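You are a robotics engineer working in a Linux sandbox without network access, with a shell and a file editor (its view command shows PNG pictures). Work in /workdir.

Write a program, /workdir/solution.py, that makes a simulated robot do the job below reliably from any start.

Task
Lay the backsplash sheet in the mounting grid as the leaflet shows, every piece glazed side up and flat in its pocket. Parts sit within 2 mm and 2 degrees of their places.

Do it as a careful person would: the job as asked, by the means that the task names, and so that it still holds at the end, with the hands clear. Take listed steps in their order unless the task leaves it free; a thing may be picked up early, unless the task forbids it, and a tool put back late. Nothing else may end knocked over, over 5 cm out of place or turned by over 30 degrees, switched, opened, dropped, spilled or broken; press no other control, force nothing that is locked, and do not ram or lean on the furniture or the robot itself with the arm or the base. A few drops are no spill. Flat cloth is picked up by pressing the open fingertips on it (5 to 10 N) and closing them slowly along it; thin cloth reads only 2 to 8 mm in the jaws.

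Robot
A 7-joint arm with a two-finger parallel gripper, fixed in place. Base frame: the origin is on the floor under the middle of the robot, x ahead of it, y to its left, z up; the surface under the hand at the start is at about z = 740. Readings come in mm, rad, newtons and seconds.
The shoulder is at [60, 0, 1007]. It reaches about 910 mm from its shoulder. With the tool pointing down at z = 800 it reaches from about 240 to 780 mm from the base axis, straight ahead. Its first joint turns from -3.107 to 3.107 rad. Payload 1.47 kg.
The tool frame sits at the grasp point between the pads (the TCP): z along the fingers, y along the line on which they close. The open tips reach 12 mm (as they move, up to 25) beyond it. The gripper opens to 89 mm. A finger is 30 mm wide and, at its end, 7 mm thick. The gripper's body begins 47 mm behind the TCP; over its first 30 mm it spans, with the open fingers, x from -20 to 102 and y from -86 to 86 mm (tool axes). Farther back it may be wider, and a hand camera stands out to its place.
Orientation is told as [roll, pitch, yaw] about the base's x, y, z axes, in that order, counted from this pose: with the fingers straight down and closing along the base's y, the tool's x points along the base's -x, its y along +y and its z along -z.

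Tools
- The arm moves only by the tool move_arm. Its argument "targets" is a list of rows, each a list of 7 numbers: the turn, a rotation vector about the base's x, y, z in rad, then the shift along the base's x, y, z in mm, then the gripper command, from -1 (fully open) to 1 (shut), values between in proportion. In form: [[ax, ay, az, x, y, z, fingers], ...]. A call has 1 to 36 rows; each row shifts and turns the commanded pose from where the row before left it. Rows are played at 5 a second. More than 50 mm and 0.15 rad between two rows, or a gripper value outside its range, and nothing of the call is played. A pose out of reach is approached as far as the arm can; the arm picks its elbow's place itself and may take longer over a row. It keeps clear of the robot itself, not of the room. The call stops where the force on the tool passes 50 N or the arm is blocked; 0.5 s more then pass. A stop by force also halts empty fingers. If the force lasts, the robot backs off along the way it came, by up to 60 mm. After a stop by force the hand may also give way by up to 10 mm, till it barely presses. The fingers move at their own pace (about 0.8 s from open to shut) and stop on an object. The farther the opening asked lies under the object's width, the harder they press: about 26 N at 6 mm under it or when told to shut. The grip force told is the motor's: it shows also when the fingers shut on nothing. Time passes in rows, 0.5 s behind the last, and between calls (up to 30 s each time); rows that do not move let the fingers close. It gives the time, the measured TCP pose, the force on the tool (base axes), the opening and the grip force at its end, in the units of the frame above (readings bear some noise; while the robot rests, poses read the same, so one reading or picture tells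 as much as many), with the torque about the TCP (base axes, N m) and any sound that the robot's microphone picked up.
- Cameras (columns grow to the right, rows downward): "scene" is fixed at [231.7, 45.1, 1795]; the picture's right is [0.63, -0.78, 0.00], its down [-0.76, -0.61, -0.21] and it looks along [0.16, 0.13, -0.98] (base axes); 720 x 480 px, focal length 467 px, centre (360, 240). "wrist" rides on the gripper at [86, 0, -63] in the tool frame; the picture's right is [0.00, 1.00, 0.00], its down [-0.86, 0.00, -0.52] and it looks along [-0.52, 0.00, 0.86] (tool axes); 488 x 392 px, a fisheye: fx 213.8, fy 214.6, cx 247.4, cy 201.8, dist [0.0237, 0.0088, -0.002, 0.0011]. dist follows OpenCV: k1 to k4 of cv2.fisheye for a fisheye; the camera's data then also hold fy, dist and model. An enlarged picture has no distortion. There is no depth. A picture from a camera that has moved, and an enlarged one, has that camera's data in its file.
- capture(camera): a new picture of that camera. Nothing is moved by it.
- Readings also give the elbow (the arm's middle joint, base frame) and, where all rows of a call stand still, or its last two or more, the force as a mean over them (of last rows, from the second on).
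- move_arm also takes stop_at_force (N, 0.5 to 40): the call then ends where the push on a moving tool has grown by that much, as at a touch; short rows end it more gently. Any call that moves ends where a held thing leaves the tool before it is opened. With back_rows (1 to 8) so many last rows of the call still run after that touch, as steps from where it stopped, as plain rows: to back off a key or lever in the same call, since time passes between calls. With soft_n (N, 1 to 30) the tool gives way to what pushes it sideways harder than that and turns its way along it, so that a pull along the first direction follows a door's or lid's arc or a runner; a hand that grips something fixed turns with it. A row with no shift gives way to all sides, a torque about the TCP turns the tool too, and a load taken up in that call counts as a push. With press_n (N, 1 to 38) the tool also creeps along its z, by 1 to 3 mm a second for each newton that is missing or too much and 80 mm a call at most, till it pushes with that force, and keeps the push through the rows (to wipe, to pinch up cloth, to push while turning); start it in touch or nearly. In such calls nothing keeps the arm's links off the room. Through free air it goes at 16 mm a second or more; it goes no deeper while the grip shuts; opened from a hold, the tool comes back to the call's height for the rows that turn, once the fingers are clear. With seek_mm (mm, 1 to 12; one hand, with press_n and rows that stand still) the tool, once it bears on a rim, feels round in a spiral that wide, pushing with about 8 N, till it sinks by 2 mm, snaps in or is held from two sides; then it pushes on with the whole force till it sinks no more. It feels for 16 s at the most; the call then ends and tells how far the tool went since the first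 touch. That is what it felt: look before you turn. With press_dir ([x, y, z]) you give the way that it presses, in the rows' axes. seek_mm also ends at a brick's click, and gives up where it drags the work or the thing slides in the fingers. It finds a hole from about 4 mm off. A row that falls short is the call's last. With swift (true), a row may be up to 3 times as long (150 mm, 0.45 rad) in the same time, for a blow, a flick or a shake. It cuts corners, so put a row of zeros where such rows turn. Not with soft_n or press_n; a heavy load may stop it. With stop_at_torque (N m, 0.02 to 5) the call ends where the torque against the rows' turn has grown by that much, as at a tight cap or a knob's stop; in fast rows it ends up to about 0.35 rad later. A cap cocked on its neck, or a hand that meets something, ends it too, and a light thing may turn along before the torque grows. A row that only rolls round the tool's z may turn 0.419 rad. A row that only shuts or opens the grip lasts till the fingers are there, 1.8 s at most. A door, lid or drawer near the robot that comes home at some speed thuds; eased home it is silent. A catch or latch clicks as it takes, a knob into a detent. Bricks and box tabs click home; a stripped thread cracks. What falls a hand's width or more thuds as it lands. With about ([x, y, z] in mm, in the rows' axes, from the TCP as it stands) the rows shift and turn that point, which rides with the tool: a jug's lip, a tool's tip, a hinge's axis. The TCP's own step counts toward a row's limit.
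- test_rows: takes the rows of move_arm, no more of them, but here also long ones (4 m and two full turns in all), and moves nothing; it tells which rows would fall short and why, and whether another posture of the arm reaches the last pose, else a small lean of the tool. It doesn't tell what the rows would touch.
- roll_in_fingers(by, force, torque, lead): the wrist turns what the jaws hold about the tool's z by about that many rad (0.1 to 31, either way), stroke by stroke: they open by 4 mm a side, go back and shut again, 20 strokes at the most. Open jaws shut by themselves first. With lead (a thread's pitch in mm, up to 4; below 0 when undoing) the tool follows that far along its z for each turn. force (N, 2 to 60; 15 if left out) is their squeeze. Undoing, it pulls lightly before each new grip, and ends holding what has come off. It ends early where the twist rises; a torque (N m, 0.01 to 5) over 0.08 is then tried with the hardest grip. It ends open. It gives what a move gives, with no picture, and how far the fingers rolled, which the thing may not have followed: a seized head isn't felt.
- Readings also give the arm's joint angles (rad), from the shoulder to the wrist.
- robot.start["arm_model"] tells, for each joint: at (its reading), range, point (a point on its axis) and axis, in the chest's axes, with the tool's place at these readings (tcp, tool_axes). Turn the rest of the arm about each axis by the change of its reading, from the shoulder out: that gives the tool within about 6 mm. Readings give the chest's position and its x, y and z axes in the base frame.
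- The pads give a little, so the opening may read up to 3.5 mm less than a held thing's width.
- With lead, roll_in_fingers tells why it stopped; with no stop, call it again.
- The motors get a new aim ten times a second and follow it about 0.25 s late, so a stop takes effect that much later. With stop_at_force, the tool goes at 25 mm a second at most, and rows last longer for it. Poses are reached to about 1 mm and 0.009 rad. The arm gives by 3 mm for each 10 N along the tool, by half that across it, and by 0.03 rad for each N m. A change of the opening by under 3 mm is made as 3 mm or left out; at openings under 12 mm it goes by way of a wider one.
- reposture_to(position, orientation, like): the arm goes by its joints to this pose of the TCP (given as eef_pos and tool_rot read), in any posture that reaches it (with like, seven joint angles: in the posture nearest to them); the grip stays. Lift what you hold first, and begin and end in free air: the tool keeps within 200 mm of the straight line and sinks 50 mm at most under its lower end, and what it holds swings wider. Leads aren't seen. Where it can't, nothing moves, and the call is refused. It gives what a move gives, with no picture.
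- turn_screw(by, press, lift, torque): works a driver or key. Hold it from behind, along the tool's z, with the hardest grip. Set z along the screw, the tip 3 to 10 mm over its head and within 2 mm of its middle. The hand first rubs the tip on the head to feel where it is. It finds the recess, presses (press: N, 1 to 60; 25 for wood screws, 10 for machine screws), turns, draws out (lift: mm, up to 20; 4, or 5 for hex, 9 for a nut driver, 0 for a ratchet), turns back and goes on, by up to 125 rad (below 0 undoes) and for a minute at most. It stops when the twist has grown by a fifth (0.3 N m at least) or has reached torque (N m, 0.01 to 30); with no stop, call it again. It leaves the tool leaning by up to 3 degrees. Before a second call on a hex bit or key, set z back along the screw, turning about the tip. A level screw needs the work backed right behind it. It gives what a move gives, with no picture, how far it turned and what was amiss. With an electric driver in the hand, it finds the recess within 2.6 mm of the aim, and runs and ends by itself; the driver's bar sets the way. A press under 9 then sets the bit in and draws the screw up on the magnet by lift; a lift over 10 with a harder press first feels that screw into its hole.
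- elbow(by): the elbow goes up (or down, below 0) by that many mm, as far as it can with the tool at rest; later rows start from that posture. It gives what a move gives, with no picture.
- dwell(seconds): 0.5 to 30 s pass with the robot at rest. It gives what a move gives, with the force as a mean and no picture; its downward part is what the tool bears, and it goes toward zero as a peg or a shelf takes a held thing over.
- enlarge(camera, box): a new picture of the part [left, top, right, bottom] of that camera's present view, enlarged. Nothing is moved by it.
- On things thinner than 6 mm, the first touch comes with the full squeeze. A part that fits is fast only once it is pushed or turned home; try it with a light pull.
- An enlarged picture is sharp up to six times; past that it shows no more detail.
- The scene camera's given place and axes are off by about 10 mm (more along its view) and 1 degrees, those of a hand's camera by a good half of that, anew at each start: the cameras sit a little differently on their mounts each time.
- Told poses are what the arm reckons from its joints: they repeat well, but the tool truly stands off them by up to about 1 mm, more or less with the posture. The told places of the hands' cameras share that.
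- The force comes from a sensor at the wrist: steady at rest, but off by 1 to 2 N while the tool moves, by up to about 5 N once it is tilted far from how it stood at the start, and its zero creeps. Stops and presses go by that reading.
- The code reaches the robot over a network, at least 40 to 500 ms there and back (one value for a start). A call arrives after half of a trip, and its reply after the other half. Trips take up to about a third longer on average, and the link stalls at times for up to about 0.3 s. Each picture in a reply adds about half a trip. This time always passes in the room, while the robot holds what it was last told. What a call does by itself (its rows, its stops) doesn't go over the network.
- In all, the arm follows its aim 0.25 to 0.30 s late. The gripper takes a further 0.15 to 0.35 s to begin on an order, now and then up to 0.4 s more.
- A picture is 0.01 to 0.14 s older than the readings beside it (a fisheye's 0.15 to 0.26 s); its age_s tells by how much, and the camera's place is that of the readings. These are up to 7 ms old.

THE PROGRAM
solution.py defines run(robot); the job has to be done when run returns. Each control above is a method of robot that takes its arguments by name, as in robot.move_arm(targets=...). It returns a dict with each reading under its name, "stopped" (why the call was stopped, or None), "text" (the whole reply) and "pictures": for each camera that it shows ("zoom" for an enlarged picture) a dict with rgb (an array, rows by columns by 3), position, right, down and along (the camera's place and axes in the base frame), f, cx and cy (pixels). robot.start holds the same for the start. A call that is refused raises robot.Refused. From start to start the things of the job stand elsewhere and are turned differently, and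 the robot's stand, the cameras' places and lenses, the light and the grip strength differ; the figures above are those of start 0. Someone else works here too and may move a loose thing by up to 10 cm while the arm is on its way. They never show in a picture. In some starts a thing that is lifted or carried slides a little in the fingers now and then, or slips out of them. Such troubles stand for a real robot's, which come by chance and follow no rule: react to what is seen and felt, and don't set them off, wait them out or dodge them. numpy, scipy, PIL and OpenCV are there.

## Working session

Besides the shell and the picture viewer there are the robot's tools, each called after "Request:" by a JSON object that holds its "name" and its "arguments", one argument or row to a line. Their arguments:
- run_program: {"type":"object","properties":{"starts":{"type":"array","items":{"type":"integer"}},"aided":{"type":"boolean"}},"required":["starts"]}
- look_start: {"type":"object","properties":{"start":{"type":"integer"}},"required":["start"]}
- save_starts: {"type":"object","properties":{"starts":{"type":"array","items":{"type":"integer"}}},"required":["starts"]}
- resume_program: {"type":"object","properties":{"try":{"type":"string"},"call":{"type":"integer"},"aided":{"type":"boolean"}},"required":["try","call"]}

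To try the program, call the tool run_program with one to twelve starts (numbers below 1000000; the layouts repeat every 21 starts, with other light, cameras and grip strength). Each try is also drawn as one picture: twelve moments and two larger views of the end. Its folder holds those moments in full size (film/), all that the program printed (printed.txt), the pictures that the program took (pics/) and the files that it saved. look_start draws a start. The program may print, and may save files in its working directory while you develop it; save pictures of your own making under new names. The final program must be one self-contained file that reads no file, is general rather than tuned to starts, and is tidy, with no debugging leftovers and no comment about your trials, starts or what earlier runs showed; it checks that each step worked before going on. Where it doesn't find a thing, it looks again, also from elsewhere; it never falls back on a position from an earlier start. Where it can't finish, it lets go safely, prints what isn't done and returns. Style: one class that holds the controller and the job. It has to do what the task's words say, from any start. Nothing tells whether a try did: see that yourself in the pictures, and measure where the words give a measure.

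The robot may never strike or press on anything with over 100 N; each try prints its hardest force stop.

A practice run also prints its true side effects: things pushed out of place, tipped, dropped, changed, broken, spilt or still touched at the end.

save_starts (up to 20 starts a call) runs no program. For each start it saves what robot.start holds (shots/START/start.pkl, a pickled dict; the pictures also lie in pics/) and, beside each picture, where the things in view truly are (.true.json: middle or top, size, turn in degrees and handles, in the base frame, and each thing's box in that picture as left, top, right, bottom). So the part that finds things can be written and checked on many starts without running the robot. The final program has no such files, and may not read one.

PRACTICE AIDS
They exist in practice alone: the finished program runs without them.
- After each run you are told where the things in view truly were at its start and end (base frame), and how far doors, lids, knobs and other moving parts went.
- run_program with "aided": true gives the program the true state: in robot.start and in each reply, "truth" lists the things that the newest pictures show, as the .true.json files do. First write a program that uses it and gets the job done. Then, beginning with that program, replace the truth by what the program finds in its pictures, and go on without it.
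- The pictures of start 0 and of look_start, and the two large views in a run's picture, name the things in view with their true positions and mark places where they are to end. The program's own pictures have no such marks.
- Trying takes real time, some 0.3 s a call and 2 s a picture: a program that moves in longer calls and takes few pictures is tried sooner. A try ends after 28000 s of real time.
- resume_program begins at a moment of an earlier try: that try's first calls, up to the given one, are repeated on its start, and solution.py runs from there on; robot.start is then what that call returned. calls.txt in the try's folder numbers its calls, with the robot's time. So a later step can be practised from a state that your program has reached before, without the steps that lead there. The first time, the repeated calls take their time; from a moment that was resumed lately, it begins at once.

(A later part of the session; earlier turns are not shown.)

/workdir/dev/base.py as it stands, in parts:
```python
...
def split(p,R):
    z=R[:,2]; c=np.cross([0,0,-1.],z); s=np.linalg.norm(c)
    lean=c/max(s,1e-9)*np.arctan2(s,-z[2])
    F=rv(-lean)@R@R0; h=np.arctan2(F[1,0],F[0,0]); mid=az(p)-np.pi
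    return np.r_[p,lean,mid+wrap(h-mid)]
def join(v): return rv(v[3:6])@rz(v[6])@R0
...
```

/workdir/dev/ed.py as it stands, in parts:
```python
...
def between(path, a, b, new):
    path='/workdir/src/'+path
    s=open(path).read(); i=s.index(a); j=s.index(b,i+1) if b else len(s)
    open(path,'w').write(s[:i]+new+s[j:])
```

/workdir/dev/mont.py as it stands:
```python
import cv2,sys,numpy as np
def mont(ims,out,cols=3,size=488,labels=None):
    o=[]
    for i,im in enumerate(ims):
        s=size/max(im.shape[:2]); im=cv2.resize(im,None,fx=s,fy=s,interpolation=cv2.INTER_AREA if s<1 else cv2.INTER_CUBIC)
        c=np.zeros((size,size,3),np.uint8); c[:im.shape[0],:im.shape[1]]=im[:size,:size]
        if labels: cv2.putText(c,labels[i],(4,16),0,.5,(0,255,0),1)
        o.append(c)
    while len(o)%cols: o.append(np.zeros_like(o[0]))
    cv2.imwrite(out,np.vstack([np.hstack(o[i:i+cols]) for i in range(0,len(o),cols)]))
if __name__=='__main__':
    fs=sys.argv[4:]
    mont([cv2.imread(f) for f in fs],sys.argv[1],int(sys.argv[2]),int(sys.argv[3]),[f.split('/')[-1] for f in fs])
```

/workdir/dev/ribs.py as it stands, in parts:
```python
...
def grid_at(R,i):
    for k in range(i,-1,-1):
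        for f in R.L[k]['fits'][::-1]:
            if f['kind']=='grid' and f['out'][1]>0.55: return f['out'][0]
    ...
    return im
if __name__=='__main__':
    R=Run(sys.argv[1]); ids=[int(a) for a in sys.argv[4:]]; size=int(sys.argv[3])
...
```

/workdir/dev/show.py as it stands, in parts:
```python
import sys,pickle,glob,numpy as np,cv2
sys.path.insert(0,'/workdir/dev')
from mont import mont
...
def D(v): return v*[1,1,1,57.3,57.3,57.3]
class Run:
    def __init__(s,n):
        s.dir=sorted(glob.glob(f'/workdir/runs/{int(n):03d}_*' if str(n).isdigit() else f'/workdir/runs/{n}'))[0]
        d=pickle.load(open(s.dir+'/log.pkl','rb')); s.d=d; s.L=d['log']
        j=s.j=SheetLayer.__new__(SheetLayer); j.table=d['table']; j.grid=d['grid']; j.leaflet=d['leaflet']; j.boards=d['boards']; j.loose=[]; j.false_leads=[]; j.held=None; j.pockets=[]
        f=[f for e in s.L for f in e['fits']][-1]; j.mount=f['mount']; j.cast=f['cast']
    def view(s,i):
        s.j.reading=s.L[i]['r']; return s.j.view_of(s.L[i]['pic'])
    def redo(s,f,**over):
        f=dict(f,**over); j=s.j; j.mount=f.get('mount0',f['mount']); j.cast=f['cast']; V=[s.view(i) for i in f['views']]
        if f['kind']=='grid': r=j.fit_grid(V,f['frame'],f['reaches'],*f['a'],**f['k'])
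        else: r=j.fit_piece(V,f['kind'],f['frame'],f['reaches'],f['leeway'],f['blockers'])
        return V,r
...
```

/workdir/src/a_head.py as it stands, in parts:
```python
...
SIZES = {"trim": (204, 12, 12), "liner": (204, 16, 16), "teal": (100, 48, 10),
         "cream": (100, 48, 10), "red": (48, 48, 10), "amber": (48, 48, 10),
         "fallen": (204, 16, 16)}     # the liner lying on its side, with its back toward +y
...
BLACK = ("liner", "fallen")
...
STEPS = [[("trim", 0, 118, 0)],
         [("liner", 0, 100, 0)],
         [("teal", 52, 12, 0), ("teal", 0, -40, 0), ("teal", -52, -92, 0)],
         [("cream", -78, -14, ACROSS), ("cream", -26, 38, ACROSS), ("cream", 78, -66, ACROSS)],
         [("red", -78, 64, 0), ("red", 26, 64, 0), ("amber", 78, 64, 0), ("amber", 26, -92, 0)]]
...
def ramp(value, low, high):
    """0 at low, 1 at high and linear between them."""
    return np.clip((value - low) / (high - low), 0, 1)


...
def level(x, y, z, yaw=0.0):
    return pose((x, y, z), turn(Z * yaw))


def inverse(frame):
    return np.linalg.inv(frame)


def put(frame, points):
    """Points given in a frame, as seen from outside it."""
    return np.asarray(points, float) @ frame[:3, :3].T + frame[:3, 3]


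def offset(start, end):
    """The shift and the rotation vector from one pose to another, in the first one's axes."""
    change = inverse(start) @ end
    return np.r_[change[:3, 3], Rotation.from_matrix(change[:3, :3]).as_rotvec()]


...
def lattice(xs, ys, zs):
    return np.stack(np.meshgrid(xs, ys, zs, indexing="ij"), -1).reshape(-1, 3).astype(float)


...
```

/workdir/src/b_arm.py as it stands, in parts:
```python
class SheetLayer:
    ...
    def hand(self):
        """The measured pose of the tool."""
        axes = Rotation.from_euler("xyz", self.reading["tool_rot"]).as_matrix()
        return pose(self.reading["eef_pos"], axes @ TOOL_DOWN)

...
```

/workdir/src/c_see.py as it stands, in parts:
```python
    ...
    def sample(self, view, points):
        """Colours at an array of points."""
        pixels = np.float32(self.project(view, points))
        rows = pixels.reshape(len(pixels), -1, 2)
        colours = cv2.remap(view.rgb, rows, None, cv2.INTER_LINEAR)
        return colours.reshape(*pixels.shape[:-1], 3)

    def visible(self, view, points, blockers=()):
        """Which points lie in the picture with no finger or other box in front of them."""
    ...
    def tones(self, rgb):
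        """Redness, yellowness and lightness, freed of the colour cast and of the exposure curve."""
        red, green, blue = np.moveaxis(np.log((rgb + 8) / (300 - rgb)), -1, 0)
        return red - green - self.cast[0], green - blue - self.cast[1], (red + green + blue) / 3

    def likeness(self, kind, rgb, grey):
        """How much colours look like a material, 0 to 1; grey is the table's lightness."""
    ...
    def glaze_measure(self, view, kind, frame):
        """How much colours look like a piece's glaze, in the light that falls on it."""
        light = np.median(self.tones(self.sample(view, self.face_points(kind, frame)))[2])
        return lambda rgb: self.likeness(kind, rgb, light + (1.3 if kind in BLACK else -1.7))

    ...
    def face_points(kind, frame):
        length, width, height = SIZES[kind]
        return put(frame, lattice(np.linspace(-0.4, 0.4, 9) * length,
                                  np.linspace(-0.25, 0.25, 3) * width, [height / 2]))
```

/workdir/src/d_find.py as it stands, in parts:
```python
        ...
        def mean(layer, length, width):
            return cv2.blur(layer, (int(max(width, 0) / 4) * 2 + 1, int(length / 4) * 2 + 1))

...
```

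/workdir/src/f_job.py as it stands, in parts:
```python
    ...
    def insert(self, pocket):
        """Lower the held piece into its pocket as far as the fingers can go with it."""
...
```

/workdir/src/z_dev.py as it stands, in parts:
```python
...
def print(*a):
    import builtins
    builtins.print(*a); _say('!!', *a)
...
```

View /workdir/tmp/m.png

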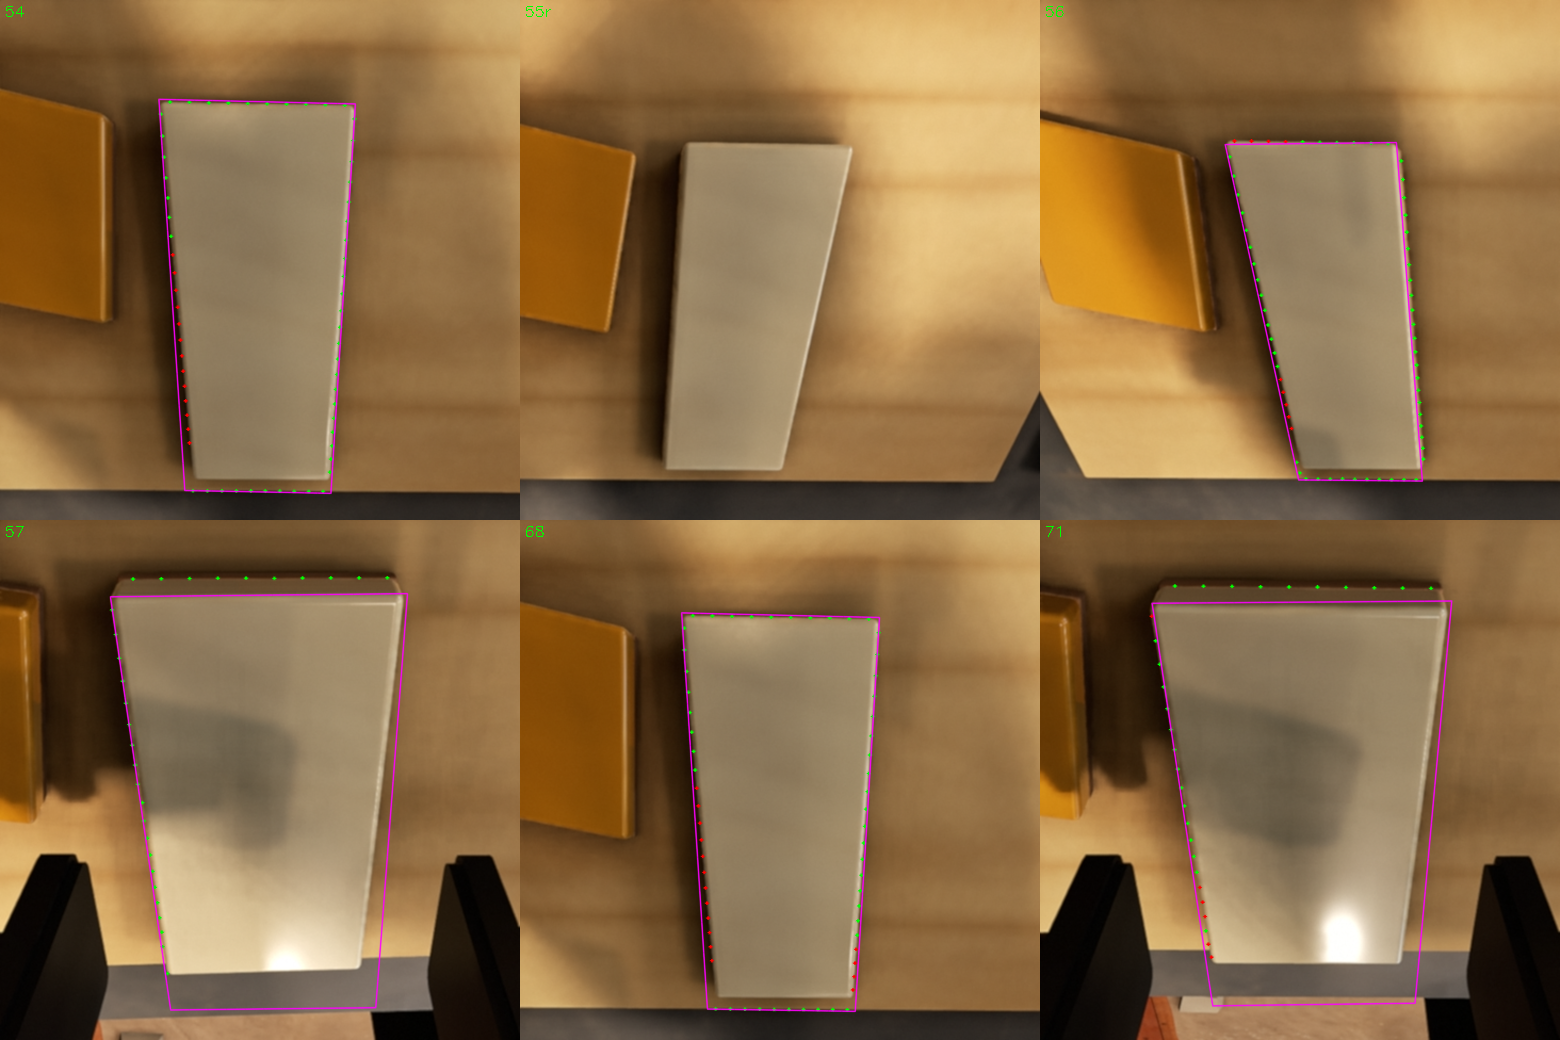

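```bash
cd /workdir; cat > tmp/cream.py <<'EOF'
import sys; sys.path.insert(0,'/workdir/dev')
from show import *
import os
for d in sorted(glob.glob('/workdir/runs/0[13]*_start*')):
    if not os.path.exists(d+'/log.pkl') or int(os.path.basename(d)[:3])<13: continue
    try: R=Run(os.path.basename(d))
    except Exception as e: continue
    j=R.j; out=[]
    for i,e in enumerate(R.L):
        for f in e['fits'][-1:]:
            if f['kind']=='cream' and len(f['views'])==1 and f['reaches'] in((4,2,1.2),(12,6,3,1.5)):
                j.mount=f['mount']; j.cast=f['cast']; v=R.view(i); T=f['out'][0]
                if abs(T[2,3]-757)>7: continue
                face=np.stack(j.tones(j.sample(v,j.face_points('cream',T))),-1)
                ring=put(T,np.vstack([lattice(np.linspace(-45,45,10),(-29,29),[-5]),lattice((-57,57),np.linspace(-20,20,5),[-5])]))
                rgb=j.sample(v,ring); w=np.stack(j.tones(rgb),-1); L=j.glaze_measure(v,'cream',T)(rgb)
                m=np.median(face,0); s=(face[:,0]+face[:,1]); wood=w[:,1]+w[:,0]>0.3
                if wood.sum()>3: out.append('  #%d face %s sum %.2f..%.2f | wood %s sum p10 %.2f like %.2f'%(i,m,s.min(),s.max(),np.median(w[wood],0),np.percentile(w[wood,0]+w[wood,1],10),L[wood].mean()))
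    print(os.path.basename(d)); print('\n'.join(out[:3]))
EOF
python3 tmp/cream.py 2>&1 | grep -v '^$' | head -120
```

```text
013_start0
  #46 face [0.16 0.29 0.01] sum 0.41..0.48 | wood [ 0.32  0.53 -0.83] sum p10 0.74 like 0.19
  #52 face [0.16 0.29 0.  ] sum 0.41..0.54 | wood [ 0.35  0.54 -0.72] sum p10 0.82 like 0.18
  #58 face [0.23 0.35 0.07] sum 0.06..0.64 | wood [ 0.39  0.57 -0.65] sum p10 0.87 like 0.03
013_start18
  #55 face [0.16 0.37 0.06] sum 0.41..0.57 | wood [ 0.35  0.55 -0.64] sum p10 0.83 like 0.13
  #61 face [0.12 0.39 0.36] sum 0.47..0.54 | wood [ 0.36  0.58 -0.56] sum p10 0.83 like 0.02
  #67 face [0.18 0.39 0.09] sum 0.55..0.60 | wood [ 0.39  0.57 -0.7 ] sum p10 0.87 like 0.03
014_start1
  #51 face [0.13 0.25 0.26] sum 0.34..0.41 | wood [ 0.32  0.54 -0.58] sum p10 0.80 like 0.17
  #57 face [0.15 0.27 0.02] sum 0.37..0.47 | wood [ 0.32  0.53 -0.7 ] sum p10 0.79 like 0.28
  #63 face [ 0.16  0.31 -0.17] sum 0.42..0.57 | wood [0.39 0.58 0.01] sum p10 0.76 like 0.21
014_start3
  #63 face [0.1  0.26 0.02] sum 0.29..0.40 | wood [ 0.28  0.48 -0.67] sum p10 0.67 like 0.40
  #69 face [0.11 0.28 0.07] sum 0.33..0.45 | wood [ 0.32  0.5  -0.79] sum p10 0.73 like 0.29
  #75 face [0.1  0.31 0.58] sum 0.35..0.46 | wood [ 0.35  0.56 -0.25] sum p10 0.86 like 0.14
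014_start7
  #46 face [0.07 0.33 0.32] sum 0.36..0.46 | wood [ 0.32  0.55 -0.55] sum p10 0.78 like 0.15
  #52 face [ 0.09  0.27 -0.12] sum 0.31..0.40 | wood [ 0.3   0.5  -1.09] sum p10 0.77 like 0.34
  #58 face [0.15 0.36 0.15] sum 0.46..0.54 | wood [ 0.35  0.55 -0.61] sum p10 0.82 like 0.09
014_start9
  #87 face [0.12 0.34 0.27] sum 0.45..0.49 | wood [ 0.35  0.59 -0.6 ] sum p10 0.86 like 0.04
  #93 face [ 0.15  0.34 -0.02] sum 0.46..0.52 | wood [ 0.33  0.55 -0.79] sum p10 0.85 like 0.15
  #106 face [ 0.15  0.31 -0.44] sum 0.39..0.49 | wood [ 0.33  0.55 -0.79] sum p10 0.81 like 0.44
015_start1
  #54 face [0.21 0.32 0.53] sum 0.50..0.59 | wood [ 0.39  0.59 -0.4 ] sum p10 0.81 like 0.00
  #60 face [0.19 0.29 0.15] sum 0.44..0.54 | wood [ 0.35  0.55 -0.48] sum p10 0.81 like 0.13
  #69 face [ 0.16  0.3  -0.19] sum 0.40..0.53 | wood [ 0.34  0.53 -0.53] sum p10 0.72 like 0.27
015_start12
  #48 face [0.1  0.33 0.18] sum 0.39..0.46 | wood [ 0.35  0.59 -0.65] sum p10 0.87 like 0.04
  #54 face [ 0.11  0.31 -0.11] sum 0.39..0.44 | wood [ 0.33  0.55 -0.7 ] sum p10 0.85 like 0.24
  #60 face [ 0.12  0.33 -0.11] sum 0.38..0.50 | wood [ 0.36  0.57 -0.8 ] sum p10 0.87 like 0.11
015_start16
015_start19
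  #60 face [0.07 0.35 0.12] sum 0.38..0.47 | wood [ 0.32  0.58 -0.75] sum p10 0.84 like 0.10
  #66 face [ 0.09  0.31 -0.32] sum 0.38..0.43 | wood [ 0.32  0.55 -0.97] sum p10 0.81 like 0.29
  #72 face [ 0.07  0.31 -0.15] sum 0.34..0.41 | wood [ 0.29  0.47 -1.18] sum p10 0.38 like 0.21
015_start2
016_start1
  #59 face [0.12 0.26 0.17] sum 0.32..0.40 | wood [ 0.31  0.54 -0.64] sum p10 0.79 like 0.23
  #64 face [0.16 0.3  0.37] sum 0.43..0.49 | wood [ 0.35  0.57 -0.45] sum p10 0.82 like 0.07
  #70 face [0.2  0.3  0.16] sum 0.44..0.54 | wood [ 0.37  0.54 -0.49] sum p10 0.82 like 0.12
016_start16
  #48 face [ 0.16  0.31 -0.02] sum 0.44..0.52 | wood [ 0.34  0.54 -0.87] sum p10 0.83 like 0.15
  #54 face [0.16 0.31 0.16] sum 0.44..0.50 | wood [ 0.35  0.55 -0.71] sum p10 0.82 like 0.09
  #60 face [ 0.17  0.32 -0.07] sum 0.46..0.53 | wood [ 0.34  0.57 -0.76] sum p10 0.81 like 0.15
016_start19
  #55 face [0.08 0.39 0.3 ] sum 0.42..0.52 | wood [ 0.34  0.61 -0.6 ] sum p10 0.88 like 0.03
  #61 face [ 0.1   0.31 -0.31] sum 0.38..0.44 | wood [ 0.32  0.56 -0.99] sum p10 0.81 like 0.26
  #67 face [ 0.07  0.31 -0.14] sum 0.33..0.42 | wood [ 0.27  0.49 -1.22] sum p10 0.34 like 0.16
016_start2
  #55 face [0.1  0.33 0.11] sum 0.41..0.48 | wood [ 0.32  0.56 -0.69] sum p10 0.80 like 0.16
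  #61 face [ 0.12  0.29 -0.27] sum 0.37..0.44 | wood [ 0.32  0.55 -0.94] sum p10 0.80 like 0.31
  #67 face [ 0.11  0.29 -0.23] sum 0.36..0.42 | wood [ 0.32  0.57 -1.22] sum p10 0.81 like 0.13
017_start16
018_start16
019_start0
030_start10
  #60 face [0.05 0.25 0.19] sum 0.25..0.32 | wood [ 0.28  0.54 -0.54] sum p10 0.72 like 0.33
  #67 face [ 0.09  0.26 -0.14] sum 0.27..0.39 | wood [ 0.31  0.56 -0.98] sum p10 0.78 like 0.23
  #74 face [0.12 0.3  0.09] sum -0.25..0.50 | wood [ 0.33  0.54 -0.67] sum p10 0.76 like 0.14
030_start11
  #58 face [0.15 0.33 0.15] sum 0.44..0.51 | wood [ 0.36  0.58 -0.68] sum p10 0.84 like 0.06
  #65 face [ 0.16  0.33 -0.21] sum 0.44..0.52 | wood [ 0.36  0.55 -0.84] sum p10 0.81 like 0.17
  #72 face [ 0.17  0.34 -0.22] sum 0.40..0.54 | wood [ 0.34  0.56 -0.92] sum p10 0.84 like 0.16
030_start4
  #64 face [ 0.1   0.26 -0.03] sum 0.30..0.39 | wood [ 0.3   0.51 -0.87] sum p10 0.74 like 0.30
  #71 face [ 0.12  0.27 -0.35] sum 0.35..0.43 | wood [ 0.3   0.51 -1.09] sum p10 0.75 like 0.37
  #78 face [ 0.16  0.3  -0.32] sum 0.39..0.54 | wood [ 0.33  0.52 -0.97] sum p10 0.81 like 0.27
030_start5
  #54 face [0.15 0.35 0.23] sum 0.42..0.58 | wood [ 0.35  0.55 -0.51] sum p10 0.83 like 0.11
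  #61 face [0.14 0.41 0.57] sum 0.53..0.58 | wood [ 0.4   0.6  -0.39] sum p10 0.84 like 0.00
  #68 face [0.16 0.35 0.11] sum 0.48..0.53 | wood [ 0.36  0.57 -0.64] sum p10 0.83 like 0.06
030_start6
  #51 face [0.17 0.37 0.42] sum 0.51..0.58 | wood [ 0.36  0.58 -0.34] sum p10 0.82 like 0.04
  #58 face [ 0.13  0.31 -0.1 ] sum 0.40..0.49 | wood [ 0.33  0.52 -0.78] sum p10 0.79 like 0.30
  #65 face [ 0.16  0.35 -0.03] sum 0.44..0.66 | wood [ 0.35  0.58 -0.6 ] sum p10 0.84 like 0.07
030_start8
  #62 face [ 0.09  0.23 -0.4 ] sum 0.29..0.36 | wood [ 0.3   0.49 -0.97] sum p10 0.71 like 0.51
  #69 face [0.16 0.35 0.32] sum 0.46..0.55 | wood [ 0.37  0.57 -0.58] sum p10 0.83 like 0.05
  #100 face [ 0.15  0.33 -0.13] sum 0.39..0.59 | wood [ 0.37  0.55 -0.89] sum p10 0.84 like 0.07
031_start10
032_start10
033_start10
  #76 face [0.04 0.24 0.17] sum 0.25..0.32 | wood [ 0.28  0.53 -0.55] sum p10 0.70 like 0.33
  #83 face [ 0.08  0.24 -0.21] sum 0.25..0.35 | wood [ 0.29  0.54 -0.98] sum p10 0.77 like 0.35
  #90 face [ 0.1   0.26 -0.09] sum -0.38..0.40 | wood [ 0.31  0.53 -0.85] sum p10 0.76 like 0.30
033_start13
  #57 face [0.05 0.22 0.1 ] sum 0.24..0.31 | wood [ 0.28  0.52 -0.65] sum p10 0.68 like 0.32
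  #64 face [ 0.09  0.25 -0.1 ] sum 0.31..0.42 | wood [ 0.31  0.47 -0.82] sum p10 0.67 like 0.54
  #71 face [ 0.1   0.27 -0.1 ] sum 0.26..0.43 | wood [ 0.32  0.53 -0.79] sum p10 0.78 like 0.29
033_start14
  #53 face [0.16 0.38 0.31] sum 0.49..0.57 | wood [ 0.38  0.63 -0.56] sum p10 0.95 like 0.00
  #60 face [0.17 0.4  0.02] sum 0.52..0.62 | wood [ 0.37  0.6  -0.77] sum p10 0.89 like 0.02
  #67 face [0.17 0.4  0.07] sum -0.09..0.62 | wood [ 0.4   0.62 -0.66] sum p10 0.94 like 0.00
033_start15
  #58 face [0.09 0.29 0.  ] sum 0.33..0.41 | wood [ 0.32  0.54 -0.85] sum p10 0.81 like 0.22
  #65 face [ 0.15  0.32 -0.02] sum 0.41..0.49 | wood [ 0.34  0.54 -0.72] sum p10 0.80 like 0.17
  #72 face [ 0.16  0.35 -0.04] sum 0.22..0.55 | wood [ 0.35  0.58 -0.74] sum p10 0.84 like 0.09
033_start17
033_start8
  #54 face [ 0.09  0.24 -0.36] sum 0.31..0.38 | wood [ 0.3   0.51 -0.9 ] sum p10 0.75 like 0.45
  #61 face [0.13 0.31 0.14] sum 0.40..0.47 | wood [ 0.33  0.55 -0.73] sum p10 0.79 like 0.16
  #68 face [ 0.1   0.24 -0.33] sum 0.31..0.40 | wood [ 0.32  0.51 -0.87] sum p10 0.75 like 0.43
```

```bash
cd /workdir; python3 - <<'EOF'
import glob,re,os
for d in sorted(glob.glob('runs/01[3-6]_start*')+glob.glob('runs/03[03]_start*')):
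    if not os.path.exists(d+'/dev.txt'): continue
    L=[l.split() for l in open(d+'/dev.txt')]; n=0; bad=[]; kind=None
    for a,b in zip(L,L[1:]):
        if a and a[0]=='locate': kind=a[1]
        if a and a[0]=='insert' and b[0]=='feel':
            n+=1
            if b[1]=='None' or abs(float(b[1]))>1.3: bad.append((kind,b[1],b[-1]))
    print(d,n,bad)
EOF
python3 dev/show.py 033_start17 2 700 35 26 && echo ok
```

```text
runs/013_start0 12 []
runs/013_start18 12 []
runs/014_start1 7 []
runs/014_start3 12 []
runs/014_start7 12 []
runs/014_start9 13 [('teal', '2.90', '#53')]
runs/015_start1 7 [('teal', '3.10', '#51')]
runs/015_start12 12 []
runs/015_start16 3 []
runs/015_start19 12 []
runs/015_start2 2 [('liner', '4.10', '#62')]
runs/015_start4 0 []
runs/016_start1 12 []
runs/016_start16 14 [('amber', '4.00', '#82'), ('amber', '4.10', '#102')]
runs/016_start19 12 [('teal', '3.20', '#52')]
runs/016_start2 12 []
runs/030_start10 9 []
runs/030_start11 12 [('red', '3.90', '#87')]
runs/030_start4 12 [('amber', '2.70', '#125')]
runs/030_start5 12 [('teal', '2.70', '#35')]
runs/030_start6 12 []
runs/030_start8 12 []
runs/033_start10 12 [('liner', '4.00', '#36')]
runs/033_start13 12 []
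runs/033_start14 12 []
runs/033_start15 12 []
runs/033_start17 6 [('liner', '4.30', '#28'), ('teal', '3.00', '#37'), ('teal', '9.70', '#57'), ('teal', '9.70', '#79'), ('teal', '19.80', '#105')]
runs/033_start8 7 []
ok
```

View /workdir/tmp/m.png

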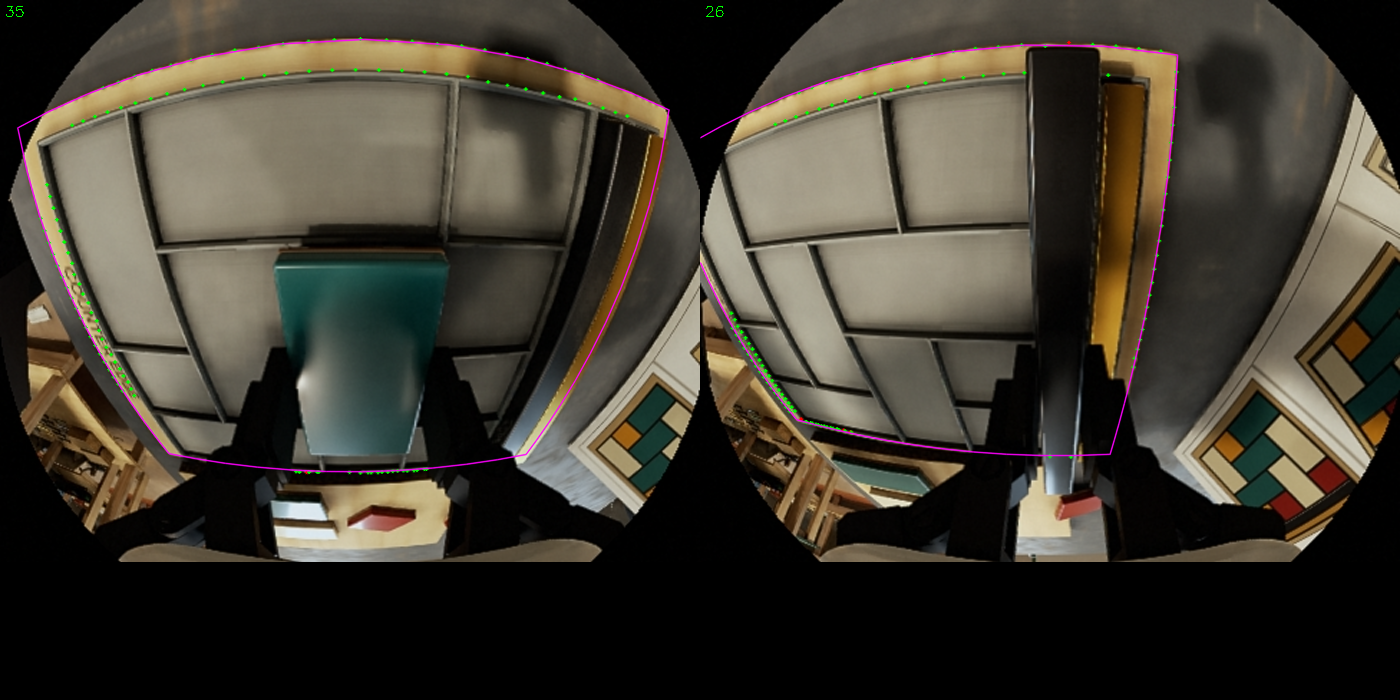

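```bash
cd /workdir; cat > dev/t_ribs.py <<'EOF'
import sys; sys.path.insert(0,'/workdir/dev')
from show import *
import os,re
from ribs import grid_at
POCK=[(k,level(x,y,SIZES[k][2]/2,a)) for st in STEPS for k,x,y,a in st]
def rib_points(axis):
    P=[]
    for k,pl in POCK:
        size=np.abs(pl[:3,:3]@np.array(SIZES[k]))+4
        n=int(size[1-axis]/4)
        for sg in(-1,1):
            for t in np.linspace(-1,1,n)*(size[1-axis]/2-4):
                p=np.zeros(3); p[axis]=pl[axis,3]+sg*size[axis]/2; p[1-axis]=pl[1-axis,3]+t; P.append(p)
    P=np.array(P); _,i=np.unique(np.round(P/[3,3,1]),axis=0,return_index=True); return P[i]
RP=[rib_points(0),rib_points(1)]
SH=np.arange(-2.5,2.51,0.1)
def curve(j,v,G,laid,axis,near,rad=110):
    way=G[:3,axis]; P=put(G,RP[axis]); P=P[np.linalg.norm((P-near)[:,:2],axis=1)<rad]
    eye=j.eye(v); side=np.sign((eye-P)@way)[:,None]*way   # toward the camera
    slope=np.abs((eye-P)@way)/(eye-P)[:,2]
    tot=0; n=0
    secs=[(1.5,0,slope>0.1),(1.5,4,slope>-1),(0.5,5,slope>-1),(-0.5,5,slope>-1),(-1.5,4,slope<0.9)]
    for out,up,ok in secs:
        Q=P+out*side+Z*up; ok=ok&j.visible(v,Q+2*side,laid)&j.visible(v,Q-0.5*side,laid)
        if ok.sum()==0: continue
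        S=np.arange(-2.75,2.76,0.1)
        c=np.log(j.sample(v,Q[ok][:,None,None]+S[:,None,None]*way+np.linspace(-1.5,1.5,4)[:,None]*G[:3,1-axis]).mean((2,3))+20)
        g=np.abs(c[:,5:]-c[:,:-5]); tot=tot+np.sqrt(g+0.002).sum(0); n+=ok.sum()
    return (tot/n,n) if n else (SH*0,0)
if __name__=='__main__':
  for d in sorted(sum([glob.glob('/workdir/runs/'+a) for a in sys.argv[1:]],[])):
    if not os.path.exists(d+'/log.pkl'): continue
    R=Run(os.path.basename(d)); j=R.j; print(os.path.basename(d)); L=[l for l in open(d+'/dev.txt')]; nf=0
    for a,b in zip(L,L[1:]):
        if a.split()[:1]==['fill']: nf+=1
        if a.split()[:1]==['insert'] and b.split()[0]=='feel':
            i=int(a.split('#')[-1]); G=grid_at(R,i); T=R.L[i-1]['fits'][0]['frame']; kind=R.L[i-1]['fits'][0]['kind']
            laid=[(G@pl,SIZES[k]) for k,pl in POCK[:nf]]+[(T,np.add(SIZES[kind],4))]
            s=''
            for k in (i-1,i,i-2):
                v=R.view(k)
                if k==i-2: laid[-1]=(v.hand@inverse(R.view(i).hand)@T,laid[-1][1])
                for ax in(0,1):
                    c,n=curve(j,v,G,laid,ax,(j.eye(v)+T[:3,3])/2)
                    s+=' %5.1f(%3d %.2f)'%(SH[c.argmax()],n,c.max()-np.median(c))
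                s+=' |'
            print('%6s #%3d'%(kind,i),s,b.split()[1])
EOF
python3 dev/t_ribs.py 033_start17 033_start10 030_start5 030_start11 016_start19
```

```text
016_start19
  trim # 19   -0.4(330 0.14)   0.8(267 0.05) |  -1.5(340 0.04)   0.7(269 0.06) |  -1.4(335 0.06)   0.8(256 0.05) | 0.40
 liner # 27   -0.3(372 0.07)   0.7(134 0.06) |  -1.3(372 0.03)   1.4(134 0.09) |  -0.8(368 0.02)   1.7(131 0.09) | 0.10
  teal # 40   -0.5(158 0.22)   1.9(  7 0.33) |  -0.3(381 0.10)   1.8(135 0.09) |  -0.4(384 0.09)   1.6(143 0.12) | 0.30
  teal # 46   -0.3(153 0.12)  -0.3( 41 0.15) |  -0.4(537 0.06)   0.3(322 0.06) |  -0.3(463 0.04)   0.4(311 0.06) | 0.20
  teal # 52   -0.1(118 0.16)  -0.1( 10 0.14) |   0.0(267 0.05)   0.1( 10 0.06) |   0.0(267 0.03)   0.4( 10 0.07) | 3.20
 cream # 59   -0.3( 42 0.14)   0.1( 95 0.14) |  -1.2(297 0.02)   0.1(333 0.06) |  -2.3(186 0.03)  -1.9(134 0.10) | 0.20
 cream # 65    0.4(  4 0.13)  -0.5( 78 0.25) |  -1.3(134 0.03)  -2.0(288 0.12) |  -1.1(140 0.05)  -1.7(289 0.10) | 0.10
 cream # 73   -2.5( 18 0.16)  -2.5(  0 0.00) |  -0.8(123 0.05)  -1.7( 32 0.37) |  -0.3(143 0.02)  -2.5(108 0.11) | 0.20
   red # 79   -0.2( 12 0.06)  -2.5(  0 0.00) |  -0.4( 12 0.06)  -2.3(143 0.14) |   0.4( 12 0.03)  -2.4(143 0.14) | 0.10
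   red # 85   -0.2( 12 0.11)  -2.5(  0 0.00) |  -1.2( 73 0.06)  -2.5(208 0.09) |  -1.3( 75 0.05)  -2.5(208 0.11) | 0.20
 amber # 91    0.1( 13 0.15)  -2.5(  0 0.00) |  -0.7( 13 0.05)  -2.5(132 0.08) |  -0.3( 13 0.04)  -2.5(132 0.09) | 0.30
 amber #105    2.1( 13 0.09)  -2.5(  0 0.00) |  -1.0( 18 0.03)   2.1( 51 0.23) |   0.7( 59 0.01)  -2.5( 44 0.19) | 0.20
030_start11
  trim # 26   -0.4(317 0.12)   1.7(284 0.07) |  -1.3(360 0.05)   2.0(293 0.07) |  -1.4(343 0.07)   1.7(269 0.07) | 0.20
 liner # 35   -0.4(372 0.08)   1.7(120 0.09) |  -1.3(398 0.04)   1.7(120 0.08) |  -1.2(377 0.04)   1.6(116 0.08) | 0.40
  teal # 42   -0.5(135 0.13)   2.0( 15 0.13) |  -1.7(555 0.03)   0.9(500 0.04) |  -0.3(398 0.06)   0.8(426 0.02) | 0.10
  teal # 49   -0.3(168 0.16)   1.7( 29 0.15) |  -0.2(544 0.04)   0.4(336 0.05) |  -0.2(456 0.04)   0.4(319 0.04) | 0.10
  teal # 56    0.1(128 0.20)  -1.9(  4 0.25) |   0.2(255 0.04)  -2.1(  4 0.10) |   0.1(257 0.03)   0.5( 10 0.07) | 0.20
 cream # 63   -0.1( 32 0.18)  -0.1(103 0.16) |   0.1(315 0.02)  -0.1(327 0.07) |   0.6(206 0.03)  -1.0(117 0.15) | 0.20
 cream # 70   -0.4( 12 0.17)  -0.4( 64 0.16) |   0.1(142 0.02)  -1.3(255 0.08) |   0.1(148 0.03)  -1.2(265 0.09) | 0.20
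 cream # 77   -1.7(  4 0.23)  -2.5(  0 0.00) |  -1.1(140 0.02)  -2.2( 34 0.32) |  -0.2(124 0.05)  -0.9(114 0.14) | 0.20
   red # 87   -0.1( 13 0.10)  -2.5(  0 0.00) |   2.5( 17 0.07)  -1.4(132 0.09) |   2.5( 26 0.05)  -1.3(132 0.04) | 3.90
   red # 97   -0.3( 13 0.21)  -0.9( 12 0.18) |  -1.5( 76 0.06)  -2.5(216 0.09) |  -1.0( 83 0.06)  -2.5(218 0.11) | 0.10
 amber #104    0.2( 12 0.17)  -2.5(  0 0.00) |  -0.4( 12 0.05)  -0.4(136 0.06) |  -1.1( 21 0.04)  -0.4(136 0.04) | 0.30
 amber #111   -2.3( 10 0.15)  -2.5(  0 0.00) |  -2.4( 19 0.05)   1.7( 54 0.22) |   2.1( 54 0.05)   2.0( 26 0.28) | 0.10
030_start5
  trim # 19   -1.4(318 0.06)   1.6(288 0.05) |  -1.3(350 0.03)   1.0(295 0.04) |  -1.4(350 0.05)   1.1(283 0.03) | -0.30
 liner # 28   -1.2(387 0.04)   0.2(143 0.04) |  -1.2(394 0.03)   1.9(143 0.07) |  -2.4(392 0.05)   2.2(142 0.07) | -0.20
  teal # 35   -1.3(159 0.15)  -1.7(  7 0.14) |  -0.1(361 0.06)   2.3(146 0.11) |  -0.1(387 0.07)   2.5(153 0.10) | 2.70
  teal # 43   -0.3(191 0.09)  -0.5( 51 0.10) |  -1.4(549 0.02)   0.2(335 0.05) |  -1.3(511 0.03)   0.0(326 0.05) | -0.30
  teal # 52    0.3(140 0.13)   0.0( 10 0.11) |   0.1(268 0.02)  -0.4( 10 0.05) |   0.9(273 0.02)   1.7( 12 0.03) | -0.10
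 cream # 59   -0.2( 52 0.15)   0.0(115 0.13) |  -1.9(320 0.02)   0.5(301 0.08) |  -1.8(206 0.04)  -1.2(102 0.12) | -0.20
 cream # 66   -0.4( 10 0.15)  -0.3( 88 0.18) |   0.1(140 0.02)  -2.0(278 0.08) |  -0.3(140 0.05)  -2.0(282 0.06) | -0.40
 cream # 73   -2.1(  3 0.26)  -2.5(  0 0.00) |  -0.5( 94 0.03)  -1.5( 33 0.18) |   0.4(110 0.02)  -1.1(102 0.09) | -0.20
   red # 82    0.5( 15 0.09)  -2.5(  0 0.00) |   0.3( 15 0.04)  -2.5(172 0.14) |   0.8( 23 0.04)  -2.5(172 0.18) | -0.30
   red # 91   -0.2(  7 0.19)  -0.7( 10 0.14) |  -1.6( 71 0.06)  -1.5(162 0.17) |  -1.8( 73 0.06)  -1.4(162 0.16) | -0.10
 amber # 98   -0.1( 10 0.14)  -2.5(  0 0.00) |  -0.9( 10 0.06)  -2.5(136 0.10) |  -0.7( 21 0.08)  -2.5(136 0.11) | -0.10
 amber #108   -1.3(  9 0.10)  -2.5(  0 0.00) |   1.9( 17 0.03)   1.9( 51 0.17) |   2.5( 70 0.02)   1.2( 40 0.19) | -0.10
033_start10
  trim # 19   -0.2(288 0.15)   2.1(337 0.10) |  -0.3(341 0.09)   1.5(356 0.06) |  -0.6(315 0.09)   1.7(345 0.06) | -0.10
 liner # 36   -0.2(358 0.14)   0.1(164 0.08) |  -0.3(394 0.06)   1.5(164 0.12) |  -1.2(392 0.06)   1.7(140 0.13) | 4.00
  teal # 45   -0.3(173 0.28)   1.7( 26 0.20) |  -0.4(556 0.12)   0.6(499 0.08) |  -0.2(399 0.11)   0.5(469 0.08) | 0.30
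  teal # 58    0.1(190 0.21)   1.8( 37 0.23) |  -0.1(532 0.10)   0.5(338 0.07) |  -0.5(488 0.09)   0.4(332 0.07) | 0.00
  teal # 74   -0.1(147 0.22)   0.2(  8 0.18) |   0.0(250 0.10)   1.5(  8 0.07) |  -0.3(253 0.11)   0.2( 12 0.06) | 0.20
 cream # 81    0.0( 50 0.15)  -0.2(117 0.10) |  -0.3(321 0.05)   0.1(298 0.11) |  -0.1(210 0.03)  -1.6(149 0.15) | 0.10
 cream # 88   -0.2( 10 0.14)  -0.7( 79 0.18) |  -0.5(139 0.07)  -1.0(249 0.13) |  -0.7(147 0.05)  -1.0(255 0.12) | 0.10
 cream # 95   -1.3(  5 0.15)  -2.5(  0 0.00) |   0.1(139 0.06)  -1.6( 34 0.52) |  -0.3(114 0.07)  -1.5( 93 0.14) | 0.30
   red #102    1.5( 21 0.05)  -2.5(  0 0.00) |   1.1( 25 0.03)  -0.6(132 0.07) |   0.4( 29 0.05)  -0.6(132 0.07) | 0.10
   red #111   -0.1( 15 0.18)  -1.1(  9 0.19) |  -0.7( 74 0.08)  -2.0(209 0.05) |  -1.3( 79 0.06)  -1.9(206 0.03) | 0.10
 amber #118   -1.2( 13 0.17)  -2.5(  0 0.00) |  -1.5( 13 0.11)   0.3(140 0.10) |  -1.7( 22 0.13)  -0.2(140 0.06) | -0.10
 amber #127    0.1( 13 0.07)  -2.5(  0 0.00) |  -2.1( 17 0.03)  -1.9(  8 0.13) |  -1.1( 52 0.03)   2.5( 27 0.62) | 0.20
033_start17
  trim # 19   -0.4(317 0.15)   1.6(280 0.04) |  -0.3(360 0.11)   0.8(296 0.06) |  -0.4(332 0.09)   1.5(281 0.05) | -0.10
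 liner # 28    0.0(386 0.15)   0.6(150 0.15) |  -0.2(404 0.06)   1.9(150 0.10) |  -1.5(402 0.08)   1.7(140 0.10) | 4.30
  teal # 37   -0.3(181 0.24)   1.8( 45 0.26) |  -0.4(551 0.13)   1.3(451 0.13) |  -0.4(405 0.13)   0.9(464 0.11) | 3.00
  teal # 57   -0.6(238 0.21)   0.4( 72 0.15) |  -0.4(418 0.11)   1.3(166 0.11) |  -0.2(427 0.10)   1.5(168 0.11) | 9.70
  teal # 79   -0.5(226 0.15)   1.4( 54 0.20) |  -0.4(587 0.08)   1.2(498 0.11) |  -0.4(470 0.07)   0.9(487 0.07) | 9.70
  teal #105   -0.8(235 0.16)   0.2( 67 0.14) |  -0.5(416 0.10)   1.1(166 0.11) |  -0.5(425 0.08)   1.3(174 0.10) | 19.80
```

```bash
cd /workdir; cp -r src tmp/src_033; cat dev/ed.py; cat > tmp/e.py <<'EOF'
import sys; sys.path.insert(0,'/workdir/dev')
from ed import *
between('c_see.py','    def glaze_measure(self','    @staticmethod\n    def face_points','''    def glaze_measure(self, view, kind, frame):
        """How much colours look like a piece's glaze, in the light that falls on it."""
        face = self.tones(self.sample(view, self.face_points(kind, frame)))
        red, yellow, light = np.median(face, 1)
        grey = light + (1.3 if kind in BLACK else -1.7)
        warmth = max(red + yellow, 0.3) if kind == "cream" else np.inf      # wood is warmer
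        return lambda rgb: (self.likeness(kind, rgb, grey)
                            * ramp(np.add(*self.tones(rgb)[:2]) - warmth, 0.36, 0.18))

''')
EOF
python3 tmp/e.py; grep -n -A12 'def glaze_measure' src/c_see.py
cat > dev/refit.py <<'EOF'
import sys; sys.path.insert(0,'/workdir/dev')
from show import *
import os
kinds=sys.argv[1].split(','); n=0; dq=[]
for d in sorted(sum([glob.glob('/workdir/runs/'+a) for a in sys.argv[2:]],[])):
    if not os.path.exists(d+'/log.pkl'): continue
    R=Run(os.path.basename(d))
    for i,e in enumerate(R.L):
        for k,f in enumerate(e['fits']):
            if f['kind'] in kinds:
                V,(T,q)=R.redo(f); o=D(offset(f['out'][0],T)); n+=1; dq.append(q-f['out'][1])
                if (np.abs(o[:3]).max()>1.0 or abs(q-f['out'][1])>0.15) and max(q,f['out'][1])>0.6: print(os.path.basename(d),i,k,f['reaches'],'%.2f -> %.2f'%(f['out'][1],q),o,T[:3,3])
print(n,np.mean(dq))
EOF
time python3 dev/refit.py cream '03[03]_*'
```

```text
def sub(path, old, new, count=1):
    path='/workdir/src/'+path
    s=open(path).read()
    assert s.count(old)>=1, (path, old)
    open(path,'w').write(s.replace(old,new,count))
def between(path, a, b, new):
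    path='/workdir/src/'+path
    s=open(path).read(); i=s.index(a); j=s.index(b,i+1) if b else len(s)
    open(path,'w').write(s[:i]+new+s[j:])
239:    def glaze_measure(self, view, kind, frame):
240-        """How much colours look like a piece's glaze, in the light that falls on it."""
241-        face = self.tones(self.sample(view, self.face_points(kind, frame)))
242-        red, yellow, light = np.median(face, 1)
243-        grey = light + (1.3 if kind in BLACK else -1.7)
244-        warmth = max(red + yellow, 0.3) if kind == "cream" else np.inf      # wood is warmer
245-        return lambda rgb: (self.likeness(kind, rgb, grey)
246-                            * ramp(np.add(*self.tones(rgb)[:2]) - warmth, 0.36, 0.18))
247-
248-    @staticmethod
249-    def face_points(kind, frame):
250-        length, width, height = SIZES[kind]
251-        return put(frame, lattice(np.linspace(-0.4, 0.4, 9) * length,
030_start10 71 0 (3, 2, 1.2) 0.80 -> 1.00 [-0.01 -0.    0.02  0.    0.02  0.04] [597.61 168.84 779.  ]
030_start10 71 1 (6, 3, 2, 1.2) 0.80 -> 1.00 [ 0.03  0.03 -0.    0.    0.02  0.06] [597.69 168.84 779.07]
030_start10 71 2 (10, 5, 2, 1.2) 0.85 -> 1.00 [-0.27 -0.18  0.47  0.    0.39  0.16] [597.72 168.84 779.06]
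030_start10 75 0 (4, 2.5, 1.5) 1.00 -> 0.85 [ 0.01 -0.02 -0.06 -0.01  0.08 -0.04] [608.4  352.29 757.45]
030_start10 78 2 (10, 5, 2, 1.2) 0.91 -> 1.00 [-1.22  0.29 -1.92 -0.01  1.68  0.4 ] [498.55  58.02 772.82]
030_start11 76 2 (10, 5, 2, 1.2) 0.81 -> 1.00 [-5.58  1.47 -6.36 -0.01  4.03  0.48] [316.69 284.27 773.08]
030_start4 66 0 (3, 2, 1.2) 0.67 -> 1.00 [ 5.42 -0.34  0.24  0.   -0.1  -0.15] [597.67 147.8  757.77]
030_start4 80 0 (3, 2, 1.2) 0.93 -> 0.95 [-1.06 -0.14 -0.21 -0.   -0.25  0.19] [161.76 658.74 757.48]
030_start6 58 0 (12, 6, 3, 1.5) 0.83 -> 1.00 [ 0.35 -0.3  -4.53  0.48 -7.07  0.39] [100.7  514.15 756.93]
030_start8 62 0 (12, 6, 3, 1.5) 0.76 -> 1.00 [ 0.24 -0.14 -4.78  0.27 -8.53  0.2 ] [208.08 464.45 757.42]
030_start8 106 0 (3, 2, 1.2) 0.83 -> 1.00 [-0.09  0.02 -0.06  0.    0.03  0.09] [461.22 228.15 773.12]
030_start8 106 2 (10, 5, 2, 1.2) 1.00 -> 1.00 [ 0.95 -0.26  1.3  -0.   -0.77 -0.3 ] [459.55 226.56 772.55]
033_start10 87 0 (3, 2, 1.2) 0.80 -> 1.00 [-0.14 -0.13  0.1   0.01  0.01 -0.03] [596.95 169.   778.73]
033_start10 91 0 (4, 2.5, 1.5) 1.00 -> 0.75 [-0.07  0.14  0.28 -0.01 -0.5   0.03] [608.17 352.65 758.17]
033_start10 91 1 (4, 2, 1.2) 1.00 -> 0.77 [ 0.01  0.08  0.01 -0.   -0.    0.06] [608.35 352.52 757.15]
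033_start10 94 2 (10, 5, 2, 1.2) 0.90 -> 1.00 [-1.48  0.35 -2.25 -0.01  1.94  0.47] [497.45  58.29 772.87]
033_start15 73 0 (4, 2.5, 1.5) 0.64 -> 0.87 [ 0.04  0.01  0.01  0.27  0.22 -0.07] [576.91 363.8  757.21]
033_start15 76 0 (3, 2, 1.2) 0.85 -> 1.00 [ 0.    0.    0.04 -0.   -0.03  0.09] [412.84  74.08 773.62]
033_start15 76 2 (10, 5, 2, 1.2) 0.85 -> 1.00 [-3.46  1.5  -3.22  0.01  1.88 -0.05] [413.22  74.1  773.81]
033_start8 54 0 (12, 6, 3, 1.5) 0.83 -> 1.00 [ 0.42 -0.4  -5.06  0.9  -7.96  0.52] [208.2  464.59 757.38]
033_start8 56 0 (8, 4, 2.5, 1.5) 0.73 -> 0.94 [ 1.1   1.12 -4.73  2.54 -4.2  -0.7 ] [208.24 464.66 757.74]
033_start8 57 0 (4, 2.5, 1.5) 0.47 -> 0.96 [ 0.9   1.1  -4.68  2.19 -5.65 -1.03] [208.22 464.73 757.66]
033_start8 68 0 (12, 6, 3, 1.5) 0.78 -> 1.00 [ 0.36 -0.29 -5.21  0.95 -8.69  0.43] [207.94 464.46 757.43]
033_start8 70 0 (8, 4, 2.5, 1.5) 0.82 -> 0.99 [ 0.59  0.43 -5.05 -0.27 -7.08 -0.28] [208.01 464.43 757.46]
033_start8 71 0 (4, 2.5, 1.5) 0.42 -> 0.68 [-0.14  0.23 -0.58 -0.8  -0.95  0.03] [208.29 463.92 761.9 ]
033_start8 79 0 (12, 6, 3, 1.5) 0.77 -> 1.00 [ 0.41 -0.12 -5.18  0.43 -8.36  0.23] [208.19 464.44 757.47]
033_start8 81 0 (8, 4, 2.5, 1.5) 0.80 -> 1.00 [ 0.93  0.91 -4.87  2.64 -5.05 -0.51] [208.19 464.5  757.69]
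033_start8 82 0 (4, 2.5, 1.5) 0.48 -> 0.99 [ 1.29  1.19 -4.94  2.88 -3.32 -0.71] [208.13 464.6  757.62]
033_start8 90 1 (4, 2, 1.2) 0.62 -> 0.60 [ 1.77 -0.    0.01  0.   -0.   -0.  ] [389.39 340.08 767.32]
347 0.030920716635617657
real	0m11.402s
user	0m10.906s
sys	0m0.594s
```

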